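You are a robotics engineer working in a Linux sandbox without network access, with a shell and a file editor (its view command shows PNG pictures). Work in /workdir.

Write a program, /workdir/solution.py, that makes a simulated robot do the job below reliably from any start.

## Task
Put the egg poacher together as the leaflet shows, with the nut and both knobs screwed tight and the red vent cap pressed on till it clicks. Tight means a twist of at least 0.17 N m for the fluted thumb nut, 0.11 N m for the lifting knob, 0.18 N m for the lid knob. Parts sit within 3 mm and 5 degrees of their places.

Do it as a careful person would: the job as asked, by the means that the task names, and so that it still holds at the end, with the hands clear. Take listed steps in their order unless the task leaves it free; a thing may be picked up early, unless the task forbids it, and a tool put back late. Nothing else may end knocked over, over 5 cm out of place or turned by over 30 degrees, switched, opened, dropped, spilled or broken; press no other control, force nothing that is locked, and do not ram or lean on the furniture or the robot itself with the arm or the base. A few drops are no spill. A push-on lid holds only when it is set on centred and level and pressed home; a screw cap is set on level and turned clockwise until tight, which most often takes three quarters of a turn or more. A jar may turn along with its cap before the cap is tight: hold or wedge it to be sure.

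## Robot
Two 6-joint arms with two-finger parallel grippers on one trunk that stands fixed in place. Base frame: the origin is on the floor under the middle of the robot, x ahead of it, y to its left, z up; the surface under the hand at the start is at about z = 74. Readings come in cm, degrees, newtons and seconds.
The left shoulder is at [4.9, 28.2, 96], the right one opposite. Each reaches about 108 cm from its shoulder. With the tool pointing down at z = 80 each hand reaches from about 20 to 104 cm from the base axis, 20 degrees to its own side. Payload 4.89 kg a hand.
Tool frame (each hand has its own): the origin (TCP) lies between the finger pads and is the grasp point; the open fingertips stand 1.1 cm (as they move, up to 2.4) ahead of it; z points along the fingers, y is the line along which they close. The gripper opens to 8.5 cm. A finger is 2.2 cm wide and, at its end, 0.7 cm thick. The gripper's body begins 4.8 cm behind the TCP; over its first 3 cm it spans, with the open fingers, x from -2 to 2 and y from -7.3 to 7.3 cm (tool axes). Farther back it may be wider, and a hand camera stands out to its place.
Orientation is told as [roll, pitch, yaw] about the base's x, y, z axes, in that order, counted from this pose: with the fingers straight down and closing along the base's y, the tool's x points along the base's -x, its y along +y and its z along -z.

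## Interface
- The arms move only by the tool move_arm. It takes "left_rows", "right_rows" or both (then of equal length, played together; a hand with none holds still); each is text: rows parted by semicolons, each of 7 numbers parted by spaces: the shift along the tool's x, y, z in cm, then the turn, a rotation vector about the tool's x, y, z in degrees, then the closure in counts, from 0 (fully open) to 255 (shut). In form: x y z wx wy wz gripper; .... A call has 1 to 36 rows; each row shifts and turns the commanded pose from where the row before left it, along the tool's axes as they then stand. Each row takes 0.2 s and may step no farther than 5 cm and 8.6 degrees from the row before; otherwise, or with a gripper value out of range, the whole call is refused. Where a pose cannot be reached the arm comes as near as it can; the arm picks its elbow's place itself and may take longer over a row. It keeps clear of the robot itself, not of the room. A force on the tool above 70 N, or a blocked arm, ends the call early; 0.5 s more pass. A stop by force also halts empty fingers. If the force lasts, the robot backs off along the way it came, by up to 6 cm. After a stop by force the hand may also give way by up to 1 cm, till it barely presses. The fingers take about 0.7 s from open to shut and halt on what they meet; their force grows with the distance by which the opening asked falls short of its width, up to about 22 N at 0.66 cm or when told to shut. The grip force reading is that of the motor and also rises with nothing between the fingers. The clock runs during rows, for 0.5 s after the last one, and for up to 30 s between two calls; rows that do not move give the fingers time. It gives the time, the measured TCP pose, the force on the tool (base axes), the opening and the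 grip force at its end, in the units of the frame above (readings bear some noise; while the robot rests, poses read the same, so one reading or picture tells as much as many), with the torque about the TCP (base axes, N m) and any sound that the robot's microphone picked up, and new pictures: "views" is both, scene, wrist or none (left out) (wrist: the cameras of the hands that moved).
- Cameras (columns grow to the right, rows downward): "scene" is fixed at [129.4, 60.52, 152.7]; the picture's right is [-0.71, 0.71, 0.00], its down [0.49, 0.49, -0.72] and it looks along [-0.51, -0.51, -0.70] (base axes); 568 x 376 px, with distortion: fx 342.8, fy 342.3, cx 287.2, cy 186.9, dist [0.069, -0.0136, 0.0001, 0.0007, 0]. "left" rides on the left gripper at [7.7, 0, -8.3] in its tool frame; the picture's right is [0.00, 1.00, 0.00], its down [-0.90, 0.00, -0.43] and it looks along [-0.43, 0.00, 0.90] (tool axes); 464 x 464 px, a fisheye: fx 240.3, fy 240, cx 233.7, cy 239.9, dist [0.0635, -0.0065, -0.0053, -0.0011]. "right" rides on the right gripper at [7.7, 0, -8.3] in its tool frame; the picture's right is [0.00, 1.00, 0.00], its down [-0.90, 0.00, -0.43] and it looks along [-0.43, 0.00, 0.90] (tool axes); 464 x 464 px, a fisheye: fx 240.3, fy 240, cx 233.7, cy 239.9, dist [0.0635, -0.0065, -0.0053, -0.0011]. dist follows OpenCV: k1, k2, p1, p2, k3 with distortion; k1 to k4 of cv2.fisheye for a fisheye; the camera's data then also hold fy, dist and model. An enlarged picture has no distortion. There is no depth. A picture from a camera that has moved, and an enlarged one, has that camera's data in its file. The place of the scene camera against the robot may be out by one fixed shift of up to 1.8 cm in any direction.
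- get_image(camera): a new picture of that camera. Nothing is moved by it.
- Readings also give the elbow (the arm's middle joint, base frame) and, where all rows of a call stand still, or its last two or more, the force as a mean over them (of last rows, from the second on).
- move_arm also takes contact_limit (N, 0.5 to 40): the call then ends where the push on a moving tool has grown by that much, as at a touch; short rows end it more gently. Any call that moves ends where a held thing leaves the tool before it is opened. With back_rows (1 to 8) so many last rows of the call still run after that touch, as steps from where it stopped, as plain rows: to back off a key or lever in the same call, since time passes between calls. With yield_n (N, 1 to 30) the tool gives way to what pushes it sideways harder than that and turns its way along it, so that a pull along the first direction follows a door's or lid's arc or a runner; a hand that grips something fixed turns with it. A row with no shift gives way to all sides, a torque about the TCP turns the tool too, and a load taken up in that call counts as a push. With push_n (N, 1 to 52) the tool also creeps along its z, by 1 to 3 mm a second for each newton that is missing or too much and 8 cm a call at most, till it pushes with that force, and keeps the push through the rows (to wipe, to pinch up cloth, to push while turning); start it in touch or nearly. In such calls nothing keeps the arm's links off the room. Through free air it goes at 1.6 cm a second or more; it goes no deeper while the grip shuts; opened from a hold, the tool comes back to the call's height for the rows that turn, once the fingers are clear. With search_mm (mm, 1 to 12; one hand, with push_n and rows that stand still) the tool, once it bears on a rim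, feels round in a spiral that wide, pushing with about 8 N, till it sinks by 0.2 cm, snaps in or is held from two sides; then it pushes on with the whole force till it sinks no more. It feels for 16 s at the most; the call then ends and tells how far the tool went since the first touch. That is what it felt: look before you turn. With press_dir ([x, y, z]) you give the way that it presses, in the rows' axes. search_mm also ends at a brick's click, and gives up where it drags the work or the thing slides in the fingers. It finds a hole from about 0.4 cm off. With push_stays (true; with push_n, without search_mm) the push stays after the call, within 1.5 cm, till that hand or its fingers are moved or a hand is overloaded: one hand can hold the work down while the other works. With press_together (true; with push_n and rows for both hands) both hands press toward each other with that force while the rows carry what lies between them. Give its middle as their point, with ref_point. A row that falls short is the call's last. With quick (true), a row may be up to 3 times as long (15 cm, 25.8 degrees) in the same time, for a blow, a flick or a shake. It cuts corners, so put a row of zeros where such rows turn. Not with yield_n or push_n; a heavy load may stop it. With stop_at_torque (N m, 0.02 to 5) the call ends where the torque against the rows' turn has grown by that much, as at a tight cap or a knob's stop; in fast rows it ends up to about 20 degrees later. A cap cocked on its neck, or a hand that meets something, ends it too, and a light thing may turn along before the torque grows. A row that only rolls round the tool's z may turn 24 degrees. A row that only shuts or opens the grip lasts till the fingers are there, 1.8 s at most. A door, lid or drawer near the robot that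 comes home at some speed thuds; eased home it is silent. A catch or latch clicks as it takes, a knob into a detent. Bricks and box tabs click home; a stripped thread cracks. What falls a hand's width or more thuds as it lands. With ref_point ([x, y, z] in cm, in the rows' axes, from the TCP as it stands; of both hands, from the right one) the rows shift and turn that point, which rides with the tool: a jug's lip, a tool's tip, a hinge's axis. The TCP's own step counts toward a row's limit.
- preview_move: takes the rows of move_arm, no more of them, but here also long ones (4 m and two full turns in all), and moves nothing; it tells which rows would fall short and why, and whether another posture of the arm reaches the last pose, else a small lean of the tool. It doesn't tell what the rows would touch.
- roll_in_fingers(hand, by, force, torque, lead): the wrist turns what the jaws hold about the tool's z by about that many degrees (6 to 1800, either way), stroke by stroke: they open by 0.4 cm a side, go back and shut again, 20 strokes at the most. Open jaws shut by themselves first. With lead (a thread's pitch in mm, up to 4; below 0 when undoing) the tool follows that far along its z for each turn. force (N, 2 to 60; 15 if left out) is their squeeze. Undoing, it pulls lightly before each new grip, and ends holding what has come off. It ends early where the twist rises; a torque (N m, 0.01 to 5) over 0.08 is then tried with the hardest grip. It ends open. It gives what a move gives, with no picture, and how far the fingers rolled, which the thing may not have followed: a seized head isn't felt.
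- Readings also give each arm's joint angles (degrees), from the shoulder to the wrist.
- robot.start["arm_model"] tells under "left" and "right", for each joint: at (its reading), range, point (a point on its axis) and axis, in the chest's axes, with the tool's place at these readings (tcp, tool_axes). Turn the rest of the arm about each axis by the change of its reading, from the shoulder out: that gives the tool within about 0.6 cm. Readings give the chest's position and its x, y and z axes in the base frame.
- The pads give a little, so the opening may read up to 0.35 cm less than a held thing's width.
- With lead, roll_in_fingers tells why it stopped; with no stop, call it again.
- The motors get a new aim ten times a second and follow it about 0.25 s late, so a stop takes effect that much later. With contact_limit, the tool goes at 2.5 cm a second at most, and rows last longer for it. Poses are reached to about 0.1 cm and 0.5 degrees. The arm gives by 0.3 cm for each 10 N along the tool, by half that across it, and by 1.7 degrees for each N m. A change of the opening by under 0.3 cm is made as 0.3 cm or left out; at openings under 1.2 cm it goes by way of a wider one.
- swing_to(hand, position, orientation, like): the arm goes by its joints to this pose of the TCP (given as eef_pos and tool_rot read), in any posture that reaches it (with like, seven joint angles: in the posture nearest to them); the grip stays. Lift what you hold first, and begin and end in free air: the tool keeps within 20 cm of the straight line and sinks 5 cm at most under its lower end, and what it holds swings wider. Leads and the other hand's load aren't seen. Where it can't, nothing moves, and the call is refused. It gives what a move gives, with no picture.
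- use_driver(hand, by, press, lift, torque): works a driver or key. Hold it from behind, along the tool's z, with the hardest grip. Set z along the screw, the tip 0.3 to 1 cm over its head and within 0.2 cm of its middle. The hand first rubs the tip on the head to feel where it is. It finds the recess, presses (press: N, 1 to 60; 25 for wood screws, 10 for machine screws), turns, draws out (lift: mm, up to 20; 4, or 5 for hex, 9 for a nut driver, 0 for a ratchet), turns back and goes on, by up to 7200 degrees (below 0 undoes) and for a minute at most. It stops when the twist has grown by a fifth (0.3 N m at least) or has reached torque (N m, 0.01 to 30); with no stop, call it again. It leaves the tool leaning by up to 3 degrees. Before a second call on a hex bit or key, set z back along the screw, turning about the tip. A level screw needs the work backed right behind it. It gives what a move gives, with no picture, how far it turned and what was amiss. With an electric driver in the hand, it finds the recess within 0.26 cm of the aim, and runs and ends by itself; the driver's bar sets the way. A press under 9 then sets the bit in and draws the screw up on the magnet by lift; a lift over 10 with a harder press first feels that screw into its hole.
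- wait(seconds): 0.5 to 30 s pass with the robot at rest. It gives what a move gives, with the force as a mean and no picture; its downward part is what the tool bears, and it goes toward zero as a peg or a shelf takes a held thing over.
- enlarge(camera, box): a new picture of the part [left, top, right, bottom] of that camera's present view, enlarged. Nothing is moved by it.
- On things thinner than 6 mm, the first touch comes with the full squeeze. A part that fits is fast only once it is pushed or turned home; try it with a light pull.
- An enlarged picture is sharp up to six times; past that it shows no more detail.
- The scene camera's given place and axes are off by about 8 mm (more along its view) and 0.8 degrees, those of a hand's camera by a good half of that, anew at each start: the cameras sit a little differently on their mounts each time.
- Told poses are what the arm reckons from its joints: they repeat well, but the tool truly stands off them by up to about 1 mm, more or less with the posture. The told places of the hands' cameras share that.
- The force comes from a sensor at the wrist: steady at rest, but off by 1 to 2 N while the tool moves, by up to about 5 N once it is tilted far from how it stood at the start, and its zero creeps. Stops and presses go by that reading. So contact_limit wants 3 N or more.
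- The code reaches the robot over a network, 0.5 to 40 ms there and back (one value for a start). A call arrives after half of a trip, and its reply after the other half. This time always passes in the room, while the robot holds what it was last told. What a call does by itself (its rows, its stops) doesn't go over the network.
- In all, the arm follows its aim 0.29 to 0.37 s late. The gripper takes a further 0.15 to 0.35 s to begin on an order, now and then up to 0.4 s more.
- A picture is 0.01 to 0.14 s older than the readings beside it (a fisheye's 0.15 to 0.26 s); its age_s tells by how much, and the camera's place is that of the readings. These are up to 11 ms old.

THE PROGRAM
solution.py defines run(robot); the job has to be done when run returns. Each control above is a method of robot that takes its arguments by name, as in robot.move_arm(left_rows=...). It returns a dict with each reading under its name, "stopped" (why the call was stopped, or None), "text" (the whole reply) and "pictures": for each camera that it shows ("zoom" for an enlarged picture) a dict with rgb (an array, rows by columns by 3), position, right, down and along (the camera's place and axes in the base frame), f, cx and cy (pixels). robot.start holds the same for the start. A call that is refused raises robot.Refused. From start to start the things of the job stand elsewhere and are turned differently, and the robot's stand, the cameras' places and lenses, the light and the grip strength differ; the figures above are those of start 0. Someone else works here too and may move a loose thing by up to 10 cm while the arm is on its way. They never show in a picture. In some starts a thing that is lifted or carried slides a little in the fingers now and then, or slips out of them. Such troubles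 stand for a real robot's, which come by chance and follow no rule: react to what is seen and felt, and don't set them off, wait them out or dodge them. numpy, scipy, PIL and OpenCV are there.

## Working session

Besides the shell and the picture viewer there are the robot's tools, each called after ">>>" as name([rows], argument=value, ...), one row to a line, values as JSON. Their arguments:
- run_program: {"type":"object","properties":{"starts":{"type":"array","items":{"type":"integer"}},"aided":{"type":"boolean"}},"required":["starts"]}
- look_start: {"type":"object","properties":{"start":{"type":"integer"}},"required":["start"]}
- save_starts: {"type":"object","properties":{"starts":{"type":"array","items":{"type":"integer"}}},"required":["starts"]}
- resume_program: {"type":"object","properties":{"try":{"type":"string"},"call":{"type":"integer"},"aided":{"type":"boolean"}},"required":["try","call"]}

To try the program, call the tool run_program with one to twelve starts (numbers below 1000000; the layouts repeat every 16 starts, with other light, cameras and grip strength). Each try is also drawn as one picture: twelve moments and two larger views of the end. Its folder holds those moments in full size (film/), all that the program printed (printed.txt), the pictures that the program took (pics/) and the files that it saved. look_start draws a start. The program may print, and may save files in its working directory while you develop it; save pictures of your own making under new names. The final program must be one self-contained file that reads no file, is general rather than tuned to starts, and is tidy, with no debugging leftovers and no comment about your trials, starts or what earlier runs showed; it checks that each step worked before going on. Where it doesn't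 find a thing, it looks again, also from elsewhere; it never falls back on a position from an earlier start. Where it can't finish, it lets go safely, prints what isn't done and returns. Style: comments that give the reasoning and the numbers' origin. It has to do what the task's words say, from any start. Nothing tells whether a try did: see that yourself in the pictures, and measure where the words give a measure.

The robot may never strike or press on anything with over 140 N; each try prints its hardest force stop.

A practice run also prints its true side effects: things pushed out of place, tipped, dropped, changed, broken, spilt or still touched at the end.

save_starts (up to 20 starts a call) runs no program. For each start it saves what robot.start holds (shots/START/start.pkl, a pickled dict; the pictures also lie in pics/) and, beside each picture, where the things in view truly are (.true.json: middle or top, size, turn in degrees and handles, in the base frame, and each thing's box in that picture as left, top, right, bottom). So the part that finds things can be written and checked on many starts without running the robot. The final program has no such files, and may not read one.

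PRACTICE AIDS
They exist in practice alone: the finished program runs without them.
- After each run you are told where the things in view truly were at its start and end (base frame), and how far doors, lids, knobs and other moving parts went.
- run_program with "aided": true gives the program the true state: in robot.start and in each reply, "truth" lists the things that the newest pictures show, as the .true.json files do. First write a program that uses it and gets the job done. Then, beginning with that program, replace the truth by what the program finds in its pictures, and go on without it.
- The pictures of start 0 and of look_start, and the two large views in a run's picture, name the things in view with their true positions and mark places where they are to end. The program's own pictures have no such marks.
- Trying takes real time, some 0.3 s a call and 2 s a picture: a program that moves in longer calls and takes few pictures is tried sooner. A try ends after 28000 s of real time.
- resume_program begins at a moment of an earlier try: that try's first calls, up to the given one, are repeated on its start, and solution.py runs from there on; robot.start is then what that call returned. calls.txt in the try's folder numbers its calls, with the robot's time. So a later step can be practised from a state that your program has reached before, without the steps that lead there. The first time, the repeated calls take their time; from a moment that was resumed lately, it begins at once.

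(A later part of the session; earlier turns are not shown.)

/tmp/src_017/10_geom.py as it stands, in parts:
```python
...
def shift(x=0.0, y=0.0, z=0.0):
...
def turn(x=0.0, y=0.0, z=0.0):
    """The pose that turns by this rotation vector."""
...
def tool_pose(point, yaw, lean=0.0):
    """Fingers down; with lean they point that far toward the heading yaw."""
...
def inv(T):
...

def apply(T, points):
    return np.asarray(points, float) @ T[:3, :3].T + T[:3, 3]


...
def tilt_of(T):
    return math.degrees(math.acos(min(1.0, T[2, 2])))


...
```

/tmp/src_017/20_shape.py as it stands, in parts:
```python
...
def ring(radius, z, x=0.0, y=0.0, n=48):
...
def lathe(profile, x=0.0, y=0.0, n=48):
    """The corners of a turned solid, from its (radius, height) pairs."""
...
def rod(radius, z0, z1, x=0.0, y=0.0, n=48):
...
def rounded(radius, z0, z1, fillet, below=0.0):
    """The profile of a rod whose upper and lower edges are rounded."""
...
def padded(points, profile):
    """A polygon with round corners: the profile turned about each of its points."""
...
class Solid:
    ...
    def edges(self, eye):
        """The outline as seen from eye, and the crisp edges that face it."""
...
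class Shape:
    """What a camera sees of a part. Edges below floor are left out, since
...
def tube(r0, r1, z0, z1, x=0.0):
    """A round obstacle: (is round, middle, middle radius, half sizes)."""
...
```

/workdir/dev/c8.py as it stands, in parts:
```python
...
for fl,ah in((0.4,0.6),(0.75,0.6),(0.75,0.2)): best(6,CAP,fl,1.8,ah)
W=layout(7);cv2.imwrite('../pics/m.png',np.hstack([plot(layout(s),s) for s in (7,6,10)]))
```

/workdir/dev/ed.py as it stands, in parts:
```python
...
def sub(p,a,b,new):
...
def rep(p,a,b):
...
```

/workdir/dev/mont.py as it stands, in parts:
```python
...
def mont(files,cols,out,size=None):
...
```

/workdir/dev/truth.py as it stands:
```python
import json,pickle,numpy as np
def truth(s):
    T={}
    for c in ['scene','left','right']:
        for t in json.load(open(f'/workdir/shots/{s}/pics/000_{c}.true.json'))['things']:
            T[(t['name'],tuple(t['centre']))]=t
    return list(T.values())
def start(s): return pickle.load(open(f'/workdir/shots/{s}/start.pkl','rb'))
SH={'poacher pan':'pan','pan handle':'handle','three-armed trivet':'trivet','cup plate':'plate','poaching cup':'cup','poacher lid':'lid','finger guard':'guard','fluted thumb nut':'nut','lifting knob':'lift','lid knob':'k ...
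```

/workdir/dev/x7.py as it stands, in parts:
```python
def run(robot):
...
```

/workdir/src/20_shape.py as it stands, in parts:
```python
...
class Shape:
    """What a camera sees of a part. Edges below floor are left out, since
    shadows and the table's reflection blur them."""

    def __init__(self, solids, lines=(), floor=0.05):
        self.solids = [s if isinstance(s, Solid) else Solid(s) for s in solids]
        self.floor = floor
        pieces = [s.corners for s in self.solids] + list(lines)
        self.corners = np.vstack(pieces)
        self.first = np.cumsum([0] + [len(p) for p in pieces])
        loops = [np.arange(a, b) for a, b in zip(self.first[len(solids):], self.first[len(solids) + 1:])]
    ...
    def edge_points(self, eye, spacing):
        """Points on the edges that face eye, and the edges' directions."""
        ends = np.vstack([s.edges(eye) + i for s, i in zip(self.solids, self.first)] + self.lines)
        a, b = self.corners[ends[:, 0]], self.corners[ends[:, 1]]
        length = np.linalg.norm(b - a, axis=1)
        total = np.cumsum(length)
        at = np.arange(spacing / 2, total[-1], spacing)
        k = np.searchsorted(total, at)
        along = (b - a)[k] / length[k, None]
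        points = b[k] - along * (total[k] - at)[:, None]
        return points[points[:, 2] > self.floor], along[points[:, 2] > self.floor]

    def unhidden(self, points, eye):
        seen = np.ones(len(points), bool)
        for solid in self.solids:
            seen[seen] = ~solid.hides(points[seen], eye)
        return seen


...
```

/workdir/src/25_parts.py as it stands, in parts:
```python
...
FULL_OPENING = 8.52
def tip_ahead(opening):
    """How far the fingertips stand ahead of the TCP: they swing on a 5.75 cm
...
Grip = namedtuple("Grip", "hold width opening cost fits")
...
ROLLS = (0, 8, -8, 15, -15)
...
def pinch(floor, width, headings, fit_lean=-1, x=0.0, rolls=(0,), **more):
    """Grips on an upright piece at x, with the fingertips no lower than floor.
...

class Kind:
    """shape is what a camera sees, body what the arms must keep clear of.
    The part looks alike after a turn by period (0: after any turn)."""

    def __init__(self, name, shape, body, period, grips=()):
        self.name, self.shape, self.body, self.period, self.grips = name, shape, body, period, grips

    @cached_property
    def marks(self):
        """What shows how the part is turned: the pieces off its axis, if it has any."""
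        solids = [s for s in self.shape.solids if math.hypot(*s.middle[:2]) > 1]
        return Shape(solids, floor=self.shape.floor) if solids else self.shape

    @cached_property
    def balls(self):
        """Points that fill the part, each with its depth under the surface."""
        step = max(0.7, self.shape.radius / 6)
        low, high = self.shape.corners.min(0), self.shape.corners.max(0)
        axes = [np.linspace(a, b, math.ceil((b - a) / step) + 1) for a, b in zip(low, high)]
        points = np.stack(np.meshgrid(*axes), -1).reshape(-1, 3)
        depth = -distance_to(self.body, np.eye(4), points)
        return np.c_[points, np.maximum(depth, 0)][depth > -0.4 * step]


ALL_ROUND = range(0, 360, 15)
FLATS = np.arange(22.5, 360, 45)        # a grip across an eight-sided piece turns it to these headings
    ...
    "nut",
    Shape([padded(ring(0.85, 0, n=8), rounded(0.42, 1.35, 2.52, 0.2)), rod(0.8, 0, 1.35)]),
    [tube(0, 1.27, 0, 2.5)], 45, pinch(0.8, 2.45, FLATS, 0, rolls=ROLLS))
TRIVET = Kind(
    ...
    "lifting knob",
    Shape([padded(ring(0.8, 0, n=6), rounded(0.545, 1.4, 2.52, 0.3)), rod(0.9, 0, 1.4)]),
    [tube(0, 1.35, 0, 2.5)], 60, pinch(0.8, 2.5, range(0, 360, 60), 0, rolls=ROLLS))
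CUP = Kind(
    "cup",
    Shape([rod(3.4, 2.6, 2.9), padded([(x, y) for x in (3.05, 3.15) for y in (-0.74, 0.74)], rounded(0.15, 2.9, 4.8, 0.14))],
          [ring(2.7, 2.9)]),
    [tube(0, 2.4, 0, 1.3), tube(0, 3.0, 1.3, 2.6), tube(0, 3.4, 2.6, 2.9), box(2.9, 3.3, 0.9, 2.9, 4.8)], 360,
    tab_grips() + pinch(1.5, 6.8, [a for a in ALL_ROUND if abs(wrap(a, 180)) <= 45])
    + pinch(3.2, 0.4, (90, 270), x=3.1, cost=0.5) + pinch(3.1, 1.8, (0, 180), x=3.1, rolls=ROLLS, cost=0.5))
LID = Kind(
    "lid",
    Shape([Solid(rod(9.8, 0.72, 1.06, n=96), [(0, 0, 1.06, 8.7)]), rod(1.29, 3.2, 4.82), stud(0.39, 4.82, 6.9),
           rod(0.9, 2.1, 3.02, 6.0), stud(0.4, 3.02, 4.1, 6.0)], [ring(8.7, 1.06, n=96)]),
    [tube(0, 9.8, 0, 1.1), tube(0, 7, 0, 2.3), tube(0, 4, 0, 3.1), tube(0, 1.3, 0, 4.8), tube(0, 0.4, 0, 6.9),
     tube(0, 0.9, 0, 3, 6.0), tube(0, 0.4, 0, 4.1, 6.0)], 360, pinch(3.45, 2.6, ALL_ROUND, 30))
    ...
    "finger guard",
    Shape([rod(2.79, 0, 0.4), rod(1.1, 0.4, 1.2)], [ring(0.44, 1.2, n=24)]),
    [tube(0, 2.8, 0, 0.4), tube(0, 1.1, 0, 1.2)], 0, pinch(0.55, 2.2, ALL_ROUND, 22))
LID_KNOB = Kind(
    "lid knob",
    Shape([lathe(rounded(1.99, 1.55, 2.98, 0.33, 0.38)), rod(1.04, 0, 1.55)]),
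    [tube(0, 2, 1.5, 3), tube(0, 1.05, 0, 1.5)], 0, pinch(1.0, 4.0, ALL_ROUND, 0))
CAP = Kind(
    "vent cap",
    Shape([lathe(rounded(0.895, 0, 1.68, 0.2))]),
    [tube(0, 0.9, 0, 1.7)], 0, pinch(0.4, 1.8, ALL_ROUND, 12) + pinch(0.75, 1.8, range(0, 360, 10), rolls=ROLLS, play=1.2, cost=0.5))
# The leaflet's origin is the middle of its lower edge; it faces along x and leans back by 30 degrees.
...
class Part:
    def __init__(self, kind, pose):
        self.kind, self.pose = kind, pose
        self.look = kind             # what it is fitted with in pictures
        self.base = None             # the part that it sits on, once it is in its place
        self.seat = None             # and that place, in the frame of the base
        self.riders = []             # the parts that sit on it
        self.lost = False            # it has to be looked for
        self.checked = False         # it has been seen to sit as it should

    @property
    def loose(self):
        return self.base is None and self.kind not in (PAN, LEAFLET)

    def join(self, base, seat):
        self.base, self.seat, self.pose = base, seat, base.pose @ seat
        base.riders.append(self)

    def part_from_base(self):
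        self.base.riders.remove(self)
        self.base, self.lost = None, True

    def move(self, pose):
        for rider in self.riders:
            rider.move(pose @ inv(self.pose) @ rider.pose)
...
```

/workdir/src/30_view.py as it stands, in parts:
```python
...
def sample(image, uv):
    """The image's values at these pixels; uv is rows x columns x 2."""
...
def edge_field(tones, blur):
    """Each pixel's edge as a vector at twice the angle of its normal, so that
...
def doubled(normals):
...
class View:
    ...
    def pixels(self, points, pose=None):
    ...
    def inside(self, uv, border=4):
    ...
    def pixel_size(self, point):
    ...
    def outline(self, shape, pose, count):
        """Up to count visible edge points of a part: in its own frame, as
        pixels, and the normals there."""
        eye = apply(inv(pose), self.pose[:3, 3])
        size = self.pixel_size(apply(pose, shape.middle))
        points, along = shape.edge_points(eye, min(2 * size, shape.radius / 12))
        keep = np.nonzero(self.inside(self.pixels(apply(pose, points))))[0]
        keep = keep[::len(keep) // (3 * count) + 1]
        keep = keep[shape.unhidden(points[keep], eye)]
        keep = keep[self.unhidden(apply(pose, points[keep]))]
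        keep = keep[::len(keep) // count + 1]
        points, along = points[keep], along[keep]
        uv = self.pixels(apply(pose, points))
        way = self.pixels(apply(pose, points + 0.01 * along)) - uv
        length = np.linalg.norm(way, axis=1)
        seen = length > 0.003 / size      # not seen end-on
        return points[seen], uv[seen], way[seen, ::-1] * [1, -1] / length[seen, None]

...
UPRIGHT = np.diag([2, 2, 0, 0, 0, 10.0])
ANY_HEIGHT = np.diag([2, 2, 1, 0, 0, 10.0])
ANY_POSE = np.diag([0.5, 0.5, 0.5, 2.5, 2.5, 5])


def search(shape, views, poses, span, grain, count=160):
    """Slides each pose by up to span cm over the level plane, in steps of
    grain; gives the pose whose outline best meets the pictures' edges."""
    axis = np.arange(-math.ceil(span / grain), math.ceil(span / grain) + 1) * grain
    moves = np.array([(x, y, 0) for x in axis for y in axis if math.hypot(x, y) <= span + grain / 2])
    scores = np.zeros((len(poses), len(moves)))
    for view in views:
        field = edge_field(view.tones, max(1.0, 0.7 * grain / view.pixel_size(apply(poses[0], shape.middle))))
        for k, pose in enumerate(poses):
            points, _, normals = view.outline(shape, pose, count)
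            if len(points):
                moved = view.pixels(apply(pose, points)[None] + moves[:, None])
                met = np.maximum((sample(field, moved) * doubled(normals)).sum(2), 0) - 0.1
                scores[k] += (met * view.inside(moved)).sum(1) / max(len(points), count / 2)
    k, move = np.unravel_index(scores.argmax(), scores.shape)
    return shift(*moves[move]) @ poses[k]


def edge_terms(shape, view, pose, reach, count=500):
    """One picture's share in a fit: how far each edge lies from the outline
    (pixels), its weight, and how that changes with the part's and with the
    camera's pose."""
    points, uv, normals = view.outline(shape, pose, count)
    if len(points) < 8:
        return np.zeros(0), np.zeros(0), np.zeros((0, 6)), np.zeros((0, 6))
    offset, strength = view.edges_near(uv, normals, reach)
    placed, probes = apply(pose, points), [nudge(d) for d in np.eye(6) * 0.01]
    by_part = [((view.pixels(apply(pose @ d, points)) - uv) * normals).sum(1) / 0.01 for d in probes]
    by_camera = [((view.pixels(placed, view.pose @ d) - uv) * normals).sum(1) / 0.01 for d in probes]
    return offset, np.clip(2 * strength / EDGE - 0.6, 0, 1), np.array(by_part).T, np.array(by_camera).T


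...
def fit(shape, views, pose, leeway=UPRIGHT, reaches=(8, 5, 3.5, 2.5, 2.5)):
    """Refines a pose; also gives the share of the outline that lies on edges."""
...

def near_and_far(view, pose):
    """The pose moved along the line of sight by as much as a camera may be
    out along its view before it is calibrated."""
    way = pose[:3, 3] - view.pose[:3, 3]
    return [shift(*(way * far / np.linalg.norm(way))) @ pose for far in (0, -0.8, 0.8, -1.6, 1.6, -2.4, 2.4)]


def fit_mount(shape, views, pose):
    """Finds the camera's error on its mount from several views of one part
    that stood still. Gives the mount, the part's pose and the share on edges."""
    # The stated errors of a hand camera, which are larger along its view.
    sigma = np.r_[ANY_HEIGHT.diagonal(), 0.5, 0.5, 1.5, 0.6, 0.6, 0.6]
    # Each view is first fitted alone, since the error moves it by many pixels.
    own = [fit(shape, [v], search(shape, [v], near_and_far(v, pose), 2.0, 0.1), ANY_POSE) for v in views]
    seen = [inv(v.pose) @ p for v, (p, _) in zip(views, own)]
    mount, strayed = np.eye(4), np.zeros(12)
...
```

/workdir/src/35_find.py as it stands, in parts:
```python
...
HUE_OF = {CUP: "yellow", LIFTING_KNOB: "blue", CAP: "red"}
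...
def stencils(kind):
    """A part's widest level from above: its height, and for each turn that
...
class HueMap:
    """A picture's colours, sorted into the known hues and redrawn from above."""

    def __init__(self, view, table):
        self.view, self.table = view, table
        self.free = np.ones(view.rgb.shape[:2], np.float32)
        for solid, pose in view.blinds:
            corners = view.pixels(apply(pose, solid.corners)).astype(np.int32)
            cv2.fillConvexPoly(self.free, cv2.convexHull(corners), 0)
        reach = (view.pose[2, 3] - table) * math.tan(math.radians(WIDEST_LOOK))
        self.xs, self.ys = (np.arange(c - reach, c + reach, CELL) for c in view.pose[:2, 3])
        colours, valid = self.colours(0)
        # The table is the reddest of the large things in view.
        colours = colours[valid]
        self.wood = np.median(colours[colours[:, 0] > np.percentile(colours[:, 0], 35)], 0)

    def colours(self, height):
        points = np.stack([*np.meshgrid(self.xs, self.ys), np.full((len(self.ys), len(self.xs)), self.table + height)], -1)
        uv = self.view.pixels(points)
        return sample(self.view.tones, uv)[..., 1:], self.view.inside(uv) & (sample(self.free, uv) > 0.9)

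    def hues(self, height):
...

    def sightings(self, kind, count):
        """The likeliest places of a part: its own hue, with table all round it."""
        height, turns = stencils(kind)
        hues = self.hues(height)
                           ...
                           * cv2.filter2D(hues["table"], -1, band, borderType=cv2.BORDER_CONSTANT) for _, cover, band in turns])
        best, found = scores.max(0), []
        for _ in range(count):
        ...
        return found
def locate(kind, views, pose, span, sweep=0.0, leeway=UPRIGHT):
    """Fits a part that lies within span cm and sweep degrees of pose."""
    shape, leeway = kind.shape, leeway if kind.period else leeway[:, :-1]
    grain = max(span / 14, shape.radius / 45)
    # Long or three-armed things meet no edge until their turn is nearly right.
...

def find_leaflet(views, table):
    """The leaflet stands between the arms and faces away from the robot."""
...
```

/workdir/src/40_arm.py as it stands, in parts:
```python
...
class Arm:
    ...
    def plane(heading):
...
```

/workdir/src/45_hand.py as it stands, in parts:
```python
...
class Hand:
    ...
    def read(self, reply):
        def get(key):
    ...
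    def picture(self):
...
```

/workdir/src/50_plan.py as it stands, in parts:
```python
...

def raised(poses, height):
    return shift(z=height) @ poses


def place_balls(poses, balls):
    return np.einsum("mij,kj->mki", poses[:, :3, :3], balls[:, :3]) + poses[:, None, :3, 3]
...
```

View /workdir/start0/pics/000_scene.png

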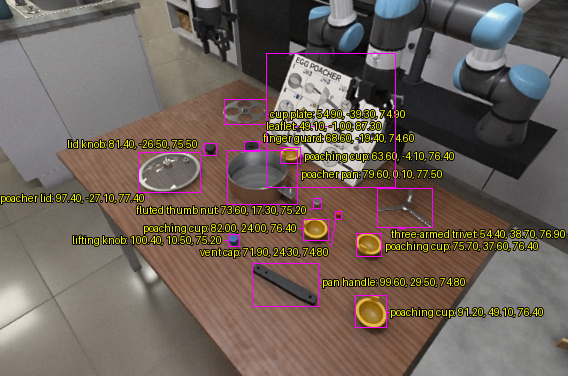

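```bash
cd /workdir; cat dev/lg.sh; ls runs/019_start45 | head -30; cat runs/019_start37/printed.txt; cat runs/019_start45/printed.txt; cat runs/019_start38/printed.txt; cat runs/019_start43/printed.txt; grep -n "left the\|leaves\|thud\|slip" runs/019_start*/log.txt | cut -c1-420 | head -30
```

```text
#!/bin/bash
# lg.sh run from to : trace lines between STEP from and STEP to
awk -v a="$2" -v b="$3" '/^STEP/{s=$2+0; on=(s>=a&&s<=b)} on' /workdir/runs/$1/log.txt | if [ -z "$4" ]; then grep -v "^  #"; else grep -v "enlarge\|get_image"; fi | cut -c1-${W:-170}
calls.txt
film
film.png
log.txt
ov_055_take0.jpg
ov_059_take0.jpg
ov_062_see_hold0.jpg
ov_067_put_down0.jpg
ov_069_take0.jpg
ov_073_take0.jpg
ov_076_see_hold0.jpg
ov_078_insert0.jpg
ov_078_insert1.jpg
ov_082_see_hold0.jpg
ov_086_inspect0.jpg
ov_087_inspect0.jpg
ov_089_take0.jpg
ov_093_take0.jpg
ov_096_see_hold0.jpg
ov_098_insert0.jpg
ov_098_insert1.jpg
ov_182_inspect0.jpg
ov_183_inspect0.jpg
ov_185_take0.jpg
ov_189_take0.jpg
ov_192_see_hold0.jpg
ov_194_insert0.jpg
ov_194_insert1.jpg
ov_197_see_hold0.jpg
ov_201_inspect0.jpg
the cup has slipped out of the fingers
the cup has slipped out of the fingers
the cup has slid in the fingers
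the hand met something
the left arm was stopped: the arm touched something
the lid has slid in the fingers
the lid has slid in the fingers
the left arm was stopped: stopped in row 14 (left hand): the held thing left the tool; the commanded pose is now the measured one
the cup has slipped out of the fingers
the right arm was stopped: stopped in row 7 (right hand): the held thing left the tool; the commanded pose is now the measured one
the vent cap has slipped out of the fingers
the vent cap is not in its place
the vent cap is not where it was
the vent cap is not where it was
the vent cap is not where it was
Not done: the vent cap could not be fitted
the vent cap was not gripped
no way was found to bring the vent cap in
no way was found to bring the vent cap in
no way was found to bring the vent cap in
no way was found to bring the vent cap in
no way was found to bring the vent cap in
no way was found to bring the vent cap in
Not done: the vent cap could not be fitted
the nut does not get tight
the hand met something
the hand met something
the hand met something
the hand met something
the hand met something
Not done: the nut could not be fitted
runs/019_start37/log.txt:115:  #100 t147.2 move_arm7  l p[84.16 22.15 83.38] r[-0.1 -0.1 7.8] F[-0.3 0.4 -0.2] T[-0.04 -0.06 0.0] op0.0 stopped in row 6 (left hand): the held thing left the tool; the commanded pose is now the measured one
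runs/019_start37/log.txt:116:TROUBLE in take : the cup has slipped out of the fingers
runs/019_start37/log.txt:500:  #364 t708.8 move_arm7  r p[63.96 18.68 84.58] r[-0.2 0.0 168.0] F[-0.8 -0.9 -0.4] T[0.13 -0.1 -0.03] op0.0 stopped in row 7 (right hand): the held thing left the tool; the commanded pose is now the measured one
runs/019_start37/log.txt:501:TROUBLE in take : the cup has slipped out of the fingers
runs/019_start45/log.txt:467:  #347 t676.7 move_arm25  l p[74.72 24.63 87.11] r[0.2 -0.1 29.9] F[-0.1 0.8 -0.7] T[-0.1 -0.04 -0.01] op0.0 stopped in row 14 (left hand): the held thing left the tool; the commanded pose is now the measured one
runs/019_start45/log.txt:468:TROUBLE in insert : the left arm was stopped: stopped in row 14 (left hand): the held thing left the tool; the commanded pose is now the measured one
runs/019_start45/log.txt:469:TROUBLE in put_right : the cup has slipped out of the fingers
runs/019_start45/log.txt:755:  #529 t1031.3 move_arm23  r p[61.33 9.55 87.4] r[0.5 0.0 26.9] F[0.7 0.7 -0.1] T[-0.13 0.12 0.0] op0.0 heard: thud | stopped in row 7 (right hand): the held thing left the tool; the commanded pose is now the measured one
runs/019_start45/log.txt:756:TROUBLE in insert : the right arm was stopped: stopped in row 7 (right hand): the held thing left the tool; the commanded pose is now the measured one
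runs/019_start45/log.txt:757:TROUBLE in put_right : the vent cap has slipped out of the fingers
```

```bash
cd /workdir; nproc; cat dev/tp.py dev/lib.py dev/ed.py; python3 - <<'E'
import re,glob,collections
import numpy as np
d=collections.defaultdict(list)
for f in glob.glob('runs/01[89]*/log.txt'):
    for l in open(f):
        m=re.match(r'see (\w+) ([a-z ]+) \(.*share ([\d.]+)',l)
        if m: d[m[1],m[2]].append(float(m[3]))
for k in sorted(d): v=np.array(d[k]); print(k,len(v),np.percentile(v,[0,10,50,100]).round(2))
E
```

```text
2
from lib import *
from truth import *
import time
KIND={'poacher pan':PAN,'pan handle':HANDLE,'three-armed trivet':TRIVET,'cup plate':PLATE,'poaching cup':CUP,'poacher lid':LID,'finger guard':GUARD,'fluted thumb nut':NUT,'lifting knob':LIFTING_KNOB,'lid knob':LID_KNOB,'vent cap':CAP,'leaflet':LEAFLET}
def true_pose(t):
    k=KIND[t['name']];T=level(t['centre'][0],t['centre'][1],t['foot_top_z'][0],t['yaw'])
    if k is PAN: return T@shift(-2.8)
    if k is HANDLE: return T@shift(-7.8)
    if k is TRIVET: return T@shift(0,-1.98)
    if k is LID: return T@turn(z=-90)
    if k is LEAFLET: return T@turn(z=-90)@shift(9.55)
    if k is LIFTING_KNOB: return T@turn(z=30)
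    return T
class FakeHand:
    part=None
    def __init__(s,n,d):
        s.name=n;s.arm=Arm(d['arm_model'][n],shift(0,0,96));s.pose=tool_pose((48,58*(1 if n=='left' else -1),112),0);s.posture=s.arm.solve(s.pose)[0]
def layout(s):
    d=start(s);W=Fitter([FakeHand(n,d) for n in('left','right')],74.)
    W.parts=[Part(KIND[t['name']],true_pose(t)) for t in truth(s)]
    W.bare=cv2.convexHull(np.vstack([apply(p.pose,p.kind.shape.corners)[:,:2] for p in W.parts if p.kind is not LEAFLET]).astype(np.float32)).reshape(-1,2)
    return W
def pp(T): return f"({T[0,3]:.2f} {T[1,3]:.2f} {T[2,3]:.2f} y{yaw_of(T):.1f} t{tilt_of(T):.1f})"
def plot(W,f):
    im=np.full((620,480,3),255,np.uint8);px=lambda p:np.c_[(p[:,0]-5)*4,(80-p[:,1])*4].astype(np.int32)
    cv2.polylines(im,[px(W.bare.reshape(-1,2))],True,(200,200,200))
    for p in W.parts:
        for so in p.kind.shape.solids: cv2.polylines(im,[cv2.convexHull(px(apply(p.pose,so.corners)))],True,{CUP:(0,160,220),CAP:(0,0,255),LIFTING_KNOB:(255,0,0)}.get(p.kind,(0,0,0)))
    for h in W.hands: cv2.circle(im,tuple(map(int,px(h.arm.shoulder[None])[0])),92*4,(0,200,0))
    cv2.putText(im,str(f),(5,20),0,.7,(0,0,0));return im
def sim(s,W=None):
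    W=W or layout(s);out=[];t0=time.time()
    def do(part,m,rise=None):
        h=m.hand;a=part.pose@m.grip.hold@shift(z=-BACK_OFF)
        b=m.goal@m.grip.hold;b=raised(b,rise) if rise else b@shift(z=-BACK_OFF)
        w1=W.way(h,h.pose,a,m.grip.opening)
        load=part.kind.balls.copy();load[:,:3]=apply(inv(m.grip.hold),load[:,:3])
        w2=W.way(h,a,b,m.grip.width,[part],load)
        part.pose=m.goal
        return f"{h.name[0].upper()}{round(m.grip.cost,1) or ''}"+('!w1' if w1 is None else '')+('!w2' if w2 is None else '')
    for step in STEPS:
        txt=step.kind.name[:6]+':'
        for _ in range(8):
            try: part,m,final=W.next_move(step)
            except Trouble as e:
                part=[p for p in W.parts if p.kind is step.kind and p.loose][0];txt+='FAIL'+str(part.pose[:2,3].round());part.pose=W.goal_of(step).poses[0];final=True
            else: txt+=('' if part.kind is step.kind else '['+part.kind.name[:6]+']')+do(part,m,step.rise*final)+(f'({m.cost:.1f})' if m.cost>(3 if final else 6) else '')+'>'*(not final)
            if final: break
        else: txt+='LOOP'
        part.base=W.the(step.on);part.base.riders.append(part)
        if step.kind is not CUP: part.pose=part.base.pose@step.seats[0]
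        if len(txt)>len(step.kind.name[:6])+4: out.append(txt)
    print(s,' '.join(out),f'{time.time()-t0:.0f}s',flush=True)
if __name__=='__main__':
    for s in map(int,sys.argv[1:]): sim(s)
import sys,glob,json,os
sys.path.insert(0,'/workdir/dev')
for f in sorted(glob.glob('/workdir/src/[0-8]*.py')): exec(compile(open(f).read(),f,'exec'))
from mont import mont
from scipy.spatial import cKDTree
def load(f):
    d=json.load(open(f.replace('.png','.json')))
    d={k:(np.array(v) if isinstance(v,list) else v) for k,v in d.items()}
    d['rgb']=np.ascontiguousarray(cv2.imread(f)[:,:,::-1])
    return d
def draw(view,items,gain=1.3,col=(0,255,0),count=500):
    im=cv2.convertScaleAbs(np.ascontiguousarray(view.rgb[:,:,::-1]),alpha=gain)
    for shape,pose in items:
        p,uv,n=view.outline(shape,pose,count)
        for u in uv: 
            im[int(round(u[1])),int(round(u[0]))]=col
    return im
def fitdims(make,par,free,views,pose,sigma=ANY_HEIGHT,mount=None,reaches=(14,10,7,5,4,3,3,2.5),sp=0.3):
    par=dict(par);first=pose;p0=dict(par)
    for reach in reaches:
        sh=make(**par);pert=[make(**{**par,k:par[k]+0.01}) for k in free]
        O=[];W=[];J=[]
        for v in views:
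            if mount is not None: v.pose=v.told@mount
            o,w,a,b=edge_terms(sh,v,pose,reach)
            if not len(o): continue
            pts,uv,n=v.outline(sh,pose,400)
            eye=apply(inv(pose),v.pose[:3,3]);cols=[]
            for s2 in pert:
                q,al=s2.edge_points(eye,0.01);d,i=cKDTree(q).query(pts)
                cols.append(np.where(d<0.03,((v.pixels(apply(pose,q[i]))-uv)*n).sum(1)/0.01,0))
            O.append(o);W.append(w);J.append(np.c_[a,b,np.array(cols).T.reshape(len(o),-1)])
        O,W,J=map(np.concatenate,(O,W,J))
        sg=np.r_[sigma,[0.5 if mount is not None else 1e-5]*6,[sp]*len(free)]
        st=robust_step(O,W,J,reach,sg,np.r_[six_of(inv(first)@pose),six_of(mount) if mount is not None else np.zeros(6),[par[k]-p0[k] for k in free]])
        pose=pose@nudge(st[:6])
        if mount is not None: mount=mount@nudge(st[6:12])
        for k,d in zip(free,st[12:]): par[k]+=d
    print({k:round(float(par[k]),3) for k in free},'pose',pose[:3,3].round(3),round(yaw_of(pose),2),'share',np.mean(W*(abs(O)<1.3)).round(2),'med',np.median(abs(O[W>.5])).round(2), '' if mount is None else six_of(mount).round(3))
    return par,pose,mount
import os
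os.chdir('/workdir')
def sub(p,a,b,new):
    s=open(p).read();i=s.index(a);j=s.index(b,i) if b else len(s)
    open(p,'w').write(s[:i]+new+s[j:])
def rep(p,a,b):
    s=open(p).read();assert s.count(a)==1,(p,a,s.count(a));open(p,'w').write(s.replace(a,b))
('find_again', 'cup') 10 [0.93 0.95 0.96 0.99]
('find_again', 'nut') 31 [0.31 0.35 0.48 0.89]
('find_again', 'vent cap') 8 [0.32 0.44 0.71 1.  ]
('insert', 'lid') 13 [0.53 0.55 0.74 0.81]
('insert', 'pan') 64 [0.44 0.6  0.68 0.93]
('insert', 'plate') 25 [0.44 0.76 0.83 0.95]
('insert', 'trivet') 5 [0.83 0.84 0.87 0.91]
('inspect', 'cup') 22 [0.79 0.88 0.96 0.99]
('inspect', 'finger guard') 5 [0.59 0.67 0.81 0.81]
('inspect', 'handle') 9 [0.23 0.25 0.44 0.84]
('inspect', 'lid') 20 [0.65 0.68 0.83 0.9 ]
('inspect', 'lid knob') 8 [0.99 0.99 0.99 1.  ]
('inspect', 'lifting knob') 8 [0.91 0.91 0.93 0.95]
('inspect', 'nut') 5 [0.47 0.52 0.6  0.85]
('inspect', 'pan') 42 [0.54 0.67 0.78 0.92]
('inspect', 'plate') 35 [0.71 0.8  0.89 0.97]
('inspect', 'trivet') 10 [0.7  0.74 0.86 0.92]
('inspect', 'vent cap') 2 [0.46 0.51 0.73 1.  ]
('put_down', 'cup') 4 [0.86 0.89 0.96 0.97]
('put_down', 'handle') 4 [0.94 0.94 0.95 0.97]
('put_down', 'lid') 2 [0.62 0.64 0.7  0.78]
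('put_down', 'nut') 2 [0.71 0.71 0.72 0.72]
('see_hold', 'cup') 37 [0.23 0.4  0.92 1.  ]
('see_hold', 'finger guard') 5 [0.87 0.88 0.9  0.92]
('see_hold', 'handle') 47 [0.67 0.77 0.93 0.98]
('see_hold', 'lid') 27 [0.26 0.3  0.74 0.86]
('see_hold', 'lid knob') 5 [0.84 0.87 0.96 0.98]
('see_hold', 'lifting knob') 5 [0.75 0.78 0.84 0.86]
('see_hold', 'nut') 14 [0.29 0.33 0.76 0.89]
('see_hold', 'plate') 8 [0.86 0.87 0.88 0.96]
('see_hold', 'trivet') 8 [0.72 0.75 0.86 0.96]
('see_hold', 'vent cap') 3 [0.34 0.47 1.   1.  ]
('square_up', 'lid') 2 [0.75 0.76 0.82 0.9 ]
('square_up', 'plate') 2 [0.83 0.84 0.86 0.9 ]
('take', 'cup') 63 [0.02 0.79 0.94 1.  ]
('take', 'finger guard') 10 [0.81 0.82 0.86 0.95]
('take', 'handle') 26 [0.71 0.8  0.93 0.99]
('take', 'lid') 14 [0.76 0.78 0.83 0.94]
('take', 'lid knob') 10 [0.53 0.53 0.67 0.87]
('take', 'lifting knob') 10 [0.93 0.95 0.98 1.  ]
('take', 'nut') 24 [0.29 0.45 0.73 0.94]
('take', 'plate') 10 [0.65 0.85 0.94 0.99]
('take', 'trivet') 10 [0.88 0.91 0.93 0.97]
('take', 'vent cap') 19 [0.26 0.31 1.   1.  ]
```

```bash
cd /workdir; python3 - <<'E'
import re,glob,subprocess
fs=[]
for f in sorted(glob.glob('runs/01[89]*/log.txt')):
    n=0
    for l in open(f):
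        m=re.match(r'  #(\d+)',l)
        if m:n=int(m[1])
        m=re.match(r'see (\w+) ([a-z ]+) \(.*share ([\d.]+)',l)
        if m and m[2]=='nut' and m[1] in('take','see_hold','inspect'): fs.append((float(m[3]),f.replace('log.txt',f'ov_{n:03d}_{m[1]}0.jpg')))
fs.sort();print(fs[:14])
subprocess.run(['python3','dev/mont.py','pics/m.png','4','330']+[f for _,f in fs[:24:2]])
E
```

```text
[(0.29, 'runs/018_start35/ov_239_take0.jpg'), (0.29, 'runs/019_start43/ov_223_see_hold0.jpg'), (0.31, 'runs/019_start43/ov_220_see_hold0.jpg'), (0.33, 'runs/018_start35/ov_146_take0.jpg'), (0.38, 'runs/019_start43/ov_227_see_hold0.jpg'), (0.39, 'runs/019_start43/ov_231_see_hold0.jpg'), (0.4, 'runs/018_start35/ov_124_take0.jpg'), (0.44, 'runs/019_start43/ov_217_see_hold0.jpg'), (0.47, 'runs/018_start36/ov_165_inspect0.jpg'), (0.55, 'runs/019_start43/ov_086_take0.jpg'), (0.56, 'runs/019_start38/ov_077_take0.jpg'), (0.57, 'runs/019_start43/ov_081_take0.jpg'), (0.59, 'runs/018_start46/ov_176_inspect0.jpg'), (0.6, 'runs/018_start32/ov_241_take0.jpg')]
```

View /workdir/pics/m.png

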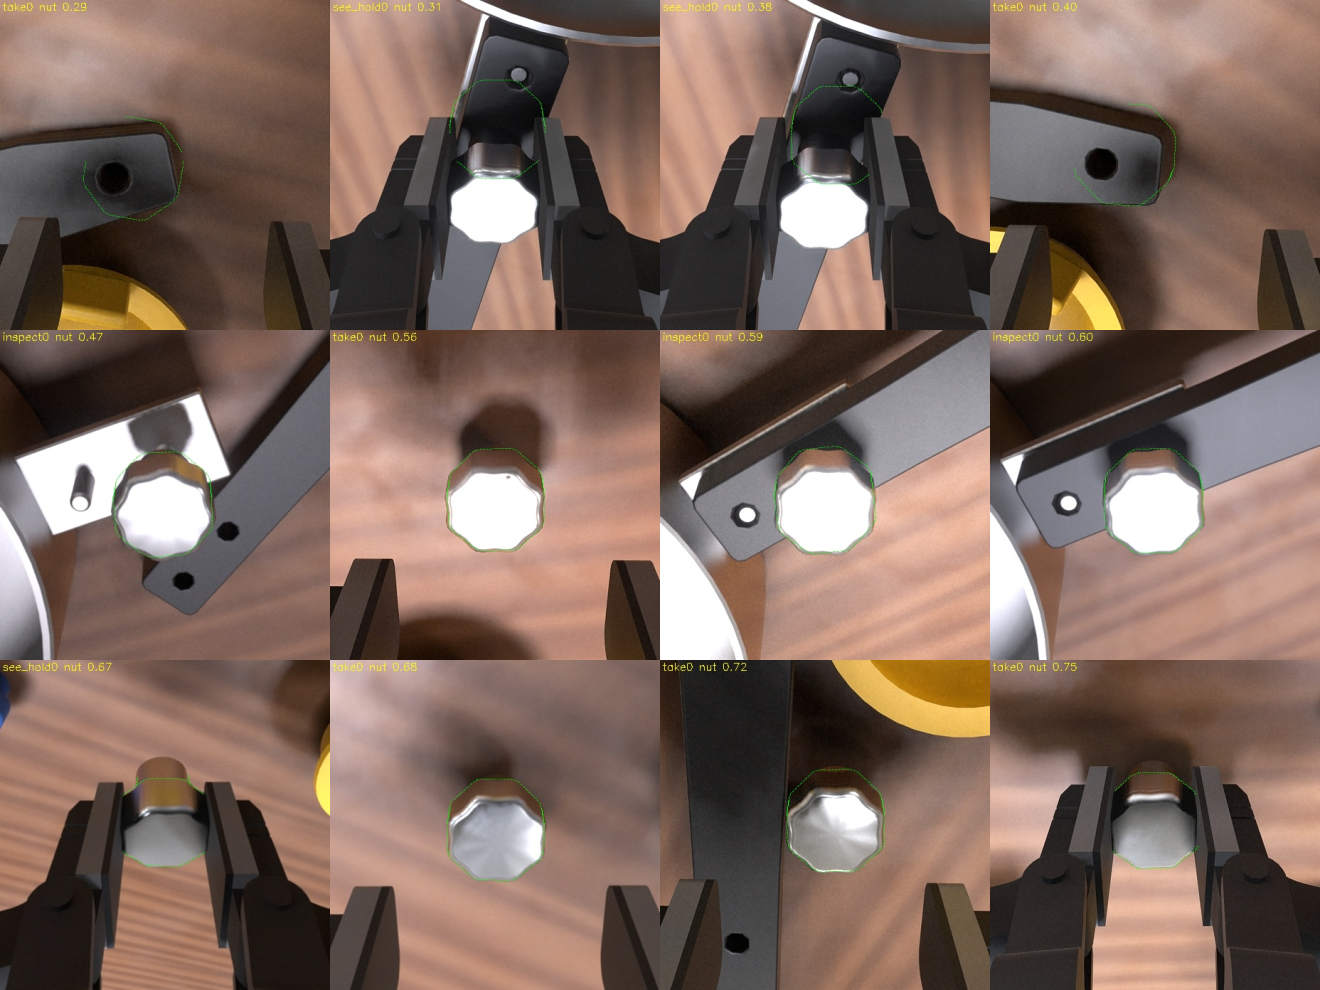

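```bash
cd /workdir; cp -r src src_bak_ctx7; python3 - <<'E'
exec(open('/workdir/dev/ed.py').read())
# ---- geometry
rep('src/10_geom.py','''def apply(T, points):''','''def raised(poses, height):
    return shift(z=height) @ poses


def apply(T, points):''')
rep('src/50_plan.py','''def raised(poses, height):
    return shift(z=height) @ poses


''','')
rep('src/10_geom.py','math.acos(min(1.0, T[2, 2]))','math.acos(np.clip(T[2, 2], -1, 1))')
# ---- shapes
rep('src/20_shape.py','''    """What a camera sees of a part. Edges below floor are left out, since
    shadows and the table's reflection blur them."""''','''    """What a camera sees of a part. While it stands upright, edges below floor
    are left out, since shadows and the table's reflection blur them."""''')
rep('src/20_shape.py','''        points = b[k] - along * (total[k] - at)[:, None]
        return points[points[:, 2] > self.floor], along[points[:, 2] > self.floor]
''','''        return b[k] - along * (total[k] - at)[:, None], along
''')
rep('src/20_shape.py','''    def unhidden(self, points, eye):
        seen = np.ones(len(points), bool)''','''    def lowest(self, pose):
        return min(apply(pose, self.corners)[:, 2].min(), pose[2, 3])

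    def about_middle(self, x=0.0, y=0.0, z=0.0):
        """The pose that turns the shape about its middle by this rotation vector."""
        return shift(*self.middle) @ turn(x, y, z) @ shift(*-self.middle)

    def unhidden(self, points, eye):
        seen = np.ones(len(points), bool)''')
rep('src/30_view.py','''        keep = np.nonzero(self.inside(self.pixels(apply(pose, points))))[0]
''','''        shown = (points[:, 2] > shape.floor) | (tilt_of(pose) > 45)
        keep = np.nonzero(shown & self.inside(self.pixels(apply(pose, points))))[0]
''')
# ---- parts
p='src/25_parts.py'
rep(p,'''    The part looks alike after a turn by period (0: after any turn)."""

    def __init__(self, name, shape, body, period, grips=()):
        self.name, self.shape, self.body, self.period, self.grips = name, shape, body, period, grips
''','''    The part looks alike after a turn by period (0: after any turn). A part that
    can fall over has a girth: the height and width at which it is then gripped."""

    def __init__(self, name, shape, body, period, grips=(), girth=None):
        self.name, self.shape, self.body, self.period = name, shape, body, period
        self.grips, self.girth = grips, girth
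''')
rep(p,'''class Kind:''','''def girth_grips(kind, pose):
    """Grips on a part that lies on its side or its head. The fingers close along
    the level and across its axis, so that a turn about that line stands it up."""
    height, width = kind.girth
    axis = pose[:3, 2]
    toward = math.degrees(math.atan2(axis[1], axis[0]))
    headings = range(0, 360, 30) if abs(axis[2]) > 0.98 else (toward, toward + 180)
    grips = []
    for heading, lean, depth in itertools.product(headings, range(-66, 67, 6), (1.0, 0.6, 0.3, 0.1)):
        tool = tool_pose(apply(pose, (0, 0, height)), heading, lean) @ shift(z=depth - tip_ahead(width))
        grips.append(Grip(inv(pose) @ tool, width, min(width + 1.6, FULL_OPENING), abs(lean) / 50 + 1 - depth, False))
    return grips


class Kind:''')
rep(p,'''rod(0.8, 0, 1.35)]),
    [tube(0, 1.27, 0, 2.5)], 45, pinch(0.8, 2.45, FLATS, 0, rolls=ROLLS))''','''rod(0.8, 0, 1.35)], [ring(0.3, 0, n=24)]),
    [tube(0, 1.27, 0, 2.5)], 45, pinch(0.8, 2.45, FLATS, 0, rolls=ROLLS), (1.8, 2.45))''')
rep(p,'''rod(0.9, 0, 1.4)]),
    [tube(0, 1.35, 0, 2.5)], 60, pinch(0.8, 2.5, range(0, 360, 60), 0, rolls=ROLLS))''','''rod(0.9, 0, 1.4)], [ring(0.4, 0, n=24)]),
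    [tube(0, 1.35, 0, 2.5)], 60, pinch(0.8, 2.5, range(0, 360, 60), 0, rolls=ROLLS), (1.85, 2.55))''')
rep(p,'''    Shape([rod(3.4, 2.6, 2.9), padded([(x, y) for x in (3.05, 3.15) for y in (-0.74, 0.74)], rounded(0.15, 2.9, 4.8, 0.14))],
          [ring(2.7, 2.9)]),''','''    Shape([rod(3.4, 2.6, 2.9), lathe([(1.9, 0), (2.9, 2.6)]),
           padded([(x, y) for x in (3.05, 3.15) for y in (-0.74, 0.74)], rounded(0.15, 2.9, 4.8, 0.14))], [ring(2.7, 2.9)]),''')
rep(p,'''x=3.1, rolls=ROLLS, cost=0.5))''','''x=3.1, rolls=ROLLS, cost=0.5), (2.75, 6.8))''')
rep(p,'''[ring(0.44, 1.2, n=24)]),
    [tube(0, 2.8, 0, 0.4), tube(0, 1.1, 0, 1.2)], 0, pinch(0.55, 2.2, ALL_ROUND, 22))''','''[ring(0.44, z, n=24) for z in (0, 1.2)]),
    [tube(0, 2.8, 0, 0.4), tube(0, 1.1, 0, 1.2)], 0, pinch(0.55, 2.2, ALL_ROUND, 22), (0.2, 5.6))''')
rep(p,'''rod(1.04, 0, 1.55)]),
    [tube(0, 2, 1.5, 3), tube(0, 1.05, 0, 1.5)], 0, pinch(1.0, 4.0, ALL_ROUND, 0))''','''rod(1.04, 0, 1.55)], [ring(0.4, 0, n=24)]),
    [tube(0, 2, 1.5, 3), tube(0, 1.05, 0, 1.5)], 0, pinch(1.0, 4.0, ALL_ROUND, 0), (2.27, 4.0))''')
rep(p,'''    Shape([lathe(rounded(0.895, 0, 1.68, 0.2))]),
    [tube(0, 0.9, 0, 1.7)], 0, pinch(0.4, 1.8, ALL_ROUND, 12) + pinch(0.75, 1.8, range(0, 360, 10), rolls=ROLLS, play=1.2, cost=0.5))''','''    Shape([lathe(rounded(0.895, 0, 1.68, 0.2))], [ring(0.42, 0, n=24)]),
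    [tube(0, 0.9, 0, 1.7)], 0,
    pinch(0.4, 1.8, ALL_ROUND, 12) + pinch(0.75, 1.8, range(0, 360, 10), rolls=ROLLS, play=1.2, cost=0.5), (0.85, 1.8))''')
rep(p,'''        self.lost = False            # it has to be looked for
        self.checked = False         # it has been seen to sit as it should
''','''        self.lost = False            # it has to be looked for
        self.fallen = False          # it lies tilted, or on something else than the table
        self.fast = False            # it is screwed tight or pressed home
        self.checked = False         # it has been seen to sit as it should
        self.misses = []             # the hands and holds that failed to grip it
''')
rep(p,'''        self.base, self.seat, self.pose = base, seat, base.pose @ seat
        base.riders.append(self)

    def part_from_base(self):
        self.base.riders.remove(self)
        self.base, self.lost = None, True
''','''        self.base, self.seat = base, seat
        base.riders.append(self)

    def part_from_base(self):
        self.base.riders.remove(self)
        self.base, self.fast, self.checked = None, False, False
''')
# ---- view
p='src/30_view.py'
sub(p,'def search(','def edge_terms','''def ranked(shape, views, poses, span, grain, count=160):
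    """Slides each pose by up to span cm over the level plane, in steps of grain,
    to where its outline best meets the pictures' edges. The best come first."""
    axis = np.arange(-math.ceil(span / grain), math.ceil(span / grain) + 1) * grain
    moves = np.array([(x, y, 0) for x in axis for y in axis if math.hypot(x, y) <= span + grain / 2])
    scores = np.zeros((len(poses), len(moves)))
    for view in views:
        field = edge_field(view.tones, max(1.0, 0.7 * grain / view.pixel_size(apply(poses[0], shape.middle))))
        for k, pose in enumerate(poses):
            points, _, normals = view.outline(shape, pose, count)
            if len(points):
                moved = view.pixels(apply(pose, points)[None] + moves[:, None])
                met = np.maximum((sample(field, moved) * doubled(normals)).sum(2), 0) - 0.1
                scores[k] += (met * view.inside(moved)).sum(1) / max(len(points), count / 2)
    return [shift(*moves[scores[k].argmax()]) @ poses[k] for k in np.argsort(-scores.max(1), kind="stable")]


def search(shape, views, poses, span, grain, count=160):
    return ranked(shape, views, poses, span, grain, count)[0]


''')
sub(p,'def near_and_far','def fit_mount','''def evidence(shape, views, pose):
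    """The length of outline that lies on edges, less the length that doesn't:
    of two poses that both fit, this prefers the one that explains more."""
    offset, weight, _, _ = map(np.concatenate, zip(*(edge_terms(shape, v, pose, 2.5, 9999) for v in views)))
    return float(np.sum(2 * weight * (abs(offset) < 1.5) - 1))


def near_and_far(view, pose, distances=(0, -0.8, 0.8, -1.6, 1.6, -2.4, 2.4)):
    """The pose moved along the line of sight; if not told, by as much as a
    camera may be out along its view before it is calibrated."""
    way = pose[:3, 3] - view.pose[:3, 3]
    return [shift(*(way * far / np.linalg.norm(way))) @ pose for far in distances]


''')
rep(p,'''ANY_POSE = np.diag([0.5, 0.5, 0.5, 2.5, 2.5, 5])
''','''ANY_POSE = np.diag([0.5, 0.5, 0.5, 2.5, 2.5, 5])


def on_the_level(pose):
    """UPRIGHT for a part in any attitude: it slides and turns on the level plane."""
    return np.kron(np.eye(2), pose[:3, :3].T) @ UPRIGHT
''')
# ---- find
p='src/35_find.py'
rep(p,'''    """A picture's colours, sorted into the known hues and redrawn from above."""

    def __init__(self, view, table):
        self.view, self.table = view, table
        self.free = np.ones(view.rgb.shape[:2], np.float32)
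        for solid, pose in view.blinds:
            corners = view.pixels(apply(pose, solid.corners)).astype(np.int32)
            cv2.fillConvexPoly(self.free, cv2.convexHull(corners), 0)
''','''    """A picture's colours, sorted into the known hues and redrawn from above.
    What the known parts cover is left out."""

    def __init__(self, view, table, known=()):
        self.view, self.table = view, table
        self.free = np.ones(view.rgb.shape[:2], np.float32)
        for solid, pose in view.blinds + [(solid, part.pose) for part in known for solid in part.kind.bulk]:
            corners = view.pixels(apply(pose, solid.corners))
            if view.inside(corners).any():
                outline = cv2.convexHull(corners.astype(np.int32))
                cv2.fillConvexPoly(self.free, outline, 0)
                cv2.polylines(self.free, [outline], True, 0, 5 if known else 1)
''')
sub(p,'    def sightings(','        best, found','''    def sightings(self, kind, count, alone=True):
        """The likeliest places of a part: its own hue, with table all round it
        if it stands alone, and else with anything but more of that hue."""
        height, turns = stencils(kind)
        hues = self.hues(height)
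        own = hues[HUE_OF.get(kind, "grey")]
        around = hues["table"] if alone else 1 - own
        scores = np.array([cv2.filter2D(own, -1, cover, borderType=cv2.BORDER_CONSTANT)
                           * cv2.filter2D(around, -1, band, borderType=cv2.BORDER_CONSTANT) for _, cover, band in turns])
''')
rep(p,'''    shape, leeway = kind.shape, leeway if kind.period else leeway[:, :-1]
''','''    shape, leeway = kind.shape, leeway if kind.period or tilt_of(pose) > 45 else leeway[:, :-1]
''')
rep(p,'''def find_leaflet(''','''def attitudes(kind):
    """The turns about its middle in which a part may land. A wide one falls flat
    or onto something; a small one may lie any way up, and its spin hardly shows."""
    tilts = range(0, 181, 30) if kind.girth else (0, 15, 30)
    spins = [0] if kind.girth or kind is LID else range(0, min(kind.period, 180), 6)
    turns = []
    for tilt, spin in itertools.product(tilts, spins):
        for way in np.linspace(0, 2 * np.pi, max(1, round(12 * math.sin(math.radians(tilt)))), endpoint=False):
            turns.append(kind.shape.about_middle(tilt * math.cos(way), tilt * math.sin(way)) @ kind.shape.about_middle(z=spin))
    return turns


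def coarse_grain(kind):
    return float(np.clip(kind.shape.radius / 8, 0.15, 0.5))


def guesses(kind, view, pose, span):
    """The attitudes and places near pose that best match one picture; upright is always among them."""
    poses = [pose @ attitude for attitude in attitudes(kind)]
    poses = [raised(p, pose[2, 3] - kind.shape.lowest(p)) for p in poses]
    found = ranked(kind.shape, [view], poses, span, coarse_grain(kind), 80)
    return found[:8 if kind.girth else 3] + [next(p for p in found if tilt_of(p) < 1)]


def climb(kind, views, pose):
    """Fits a part in any attitude: finds its distance from the first camera, and
    then follows the edges uphill in ever smaller steps of height and turn."""
    shape, grain = kind.shape, coarse_grain(kind)
    pose = search(shape, views, near_and_far(views[0], pose, np.arange(-3, 3.1, 2 * grain)), 2 * grain, grain, 80)
    for step in np.maximum(grain * np.array([1, 1, 0.7, 0.7, 0.5, 0.3, 0.2]), 0.06):
        turns = np.vstack([np.eye(3), -np.eye(3)]) * math.degrees(1.5 * step / shape.radius)
        poses = [raised(pose, z) for z in (0, step, -step)] + [pose @ shape.about_middle(*t) for t in turns]
        pose = search(shape, views, poses, 2 * step, step, 80)
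    return fit(shape, views, pose, ANY_POSE)


def find_leaflet(''')
rep('src/25_parts.py','''    @cached_property
    def balls(self):''','''    @property
    def bulk(self):
        """Solids that cover the part in a picture."""
        return self.shape.solids

    @cached_property
    def balls(self):''')
rep('src/25_parts.py','''    @property
    def bulk(self):
        """Solids that cover the part in a picture."""
        return self.shape.solids

''','')
rep('src/35_find.py','part.kind.bulk','part.kind.shape.solids')
E
```

```text
(no output)
```

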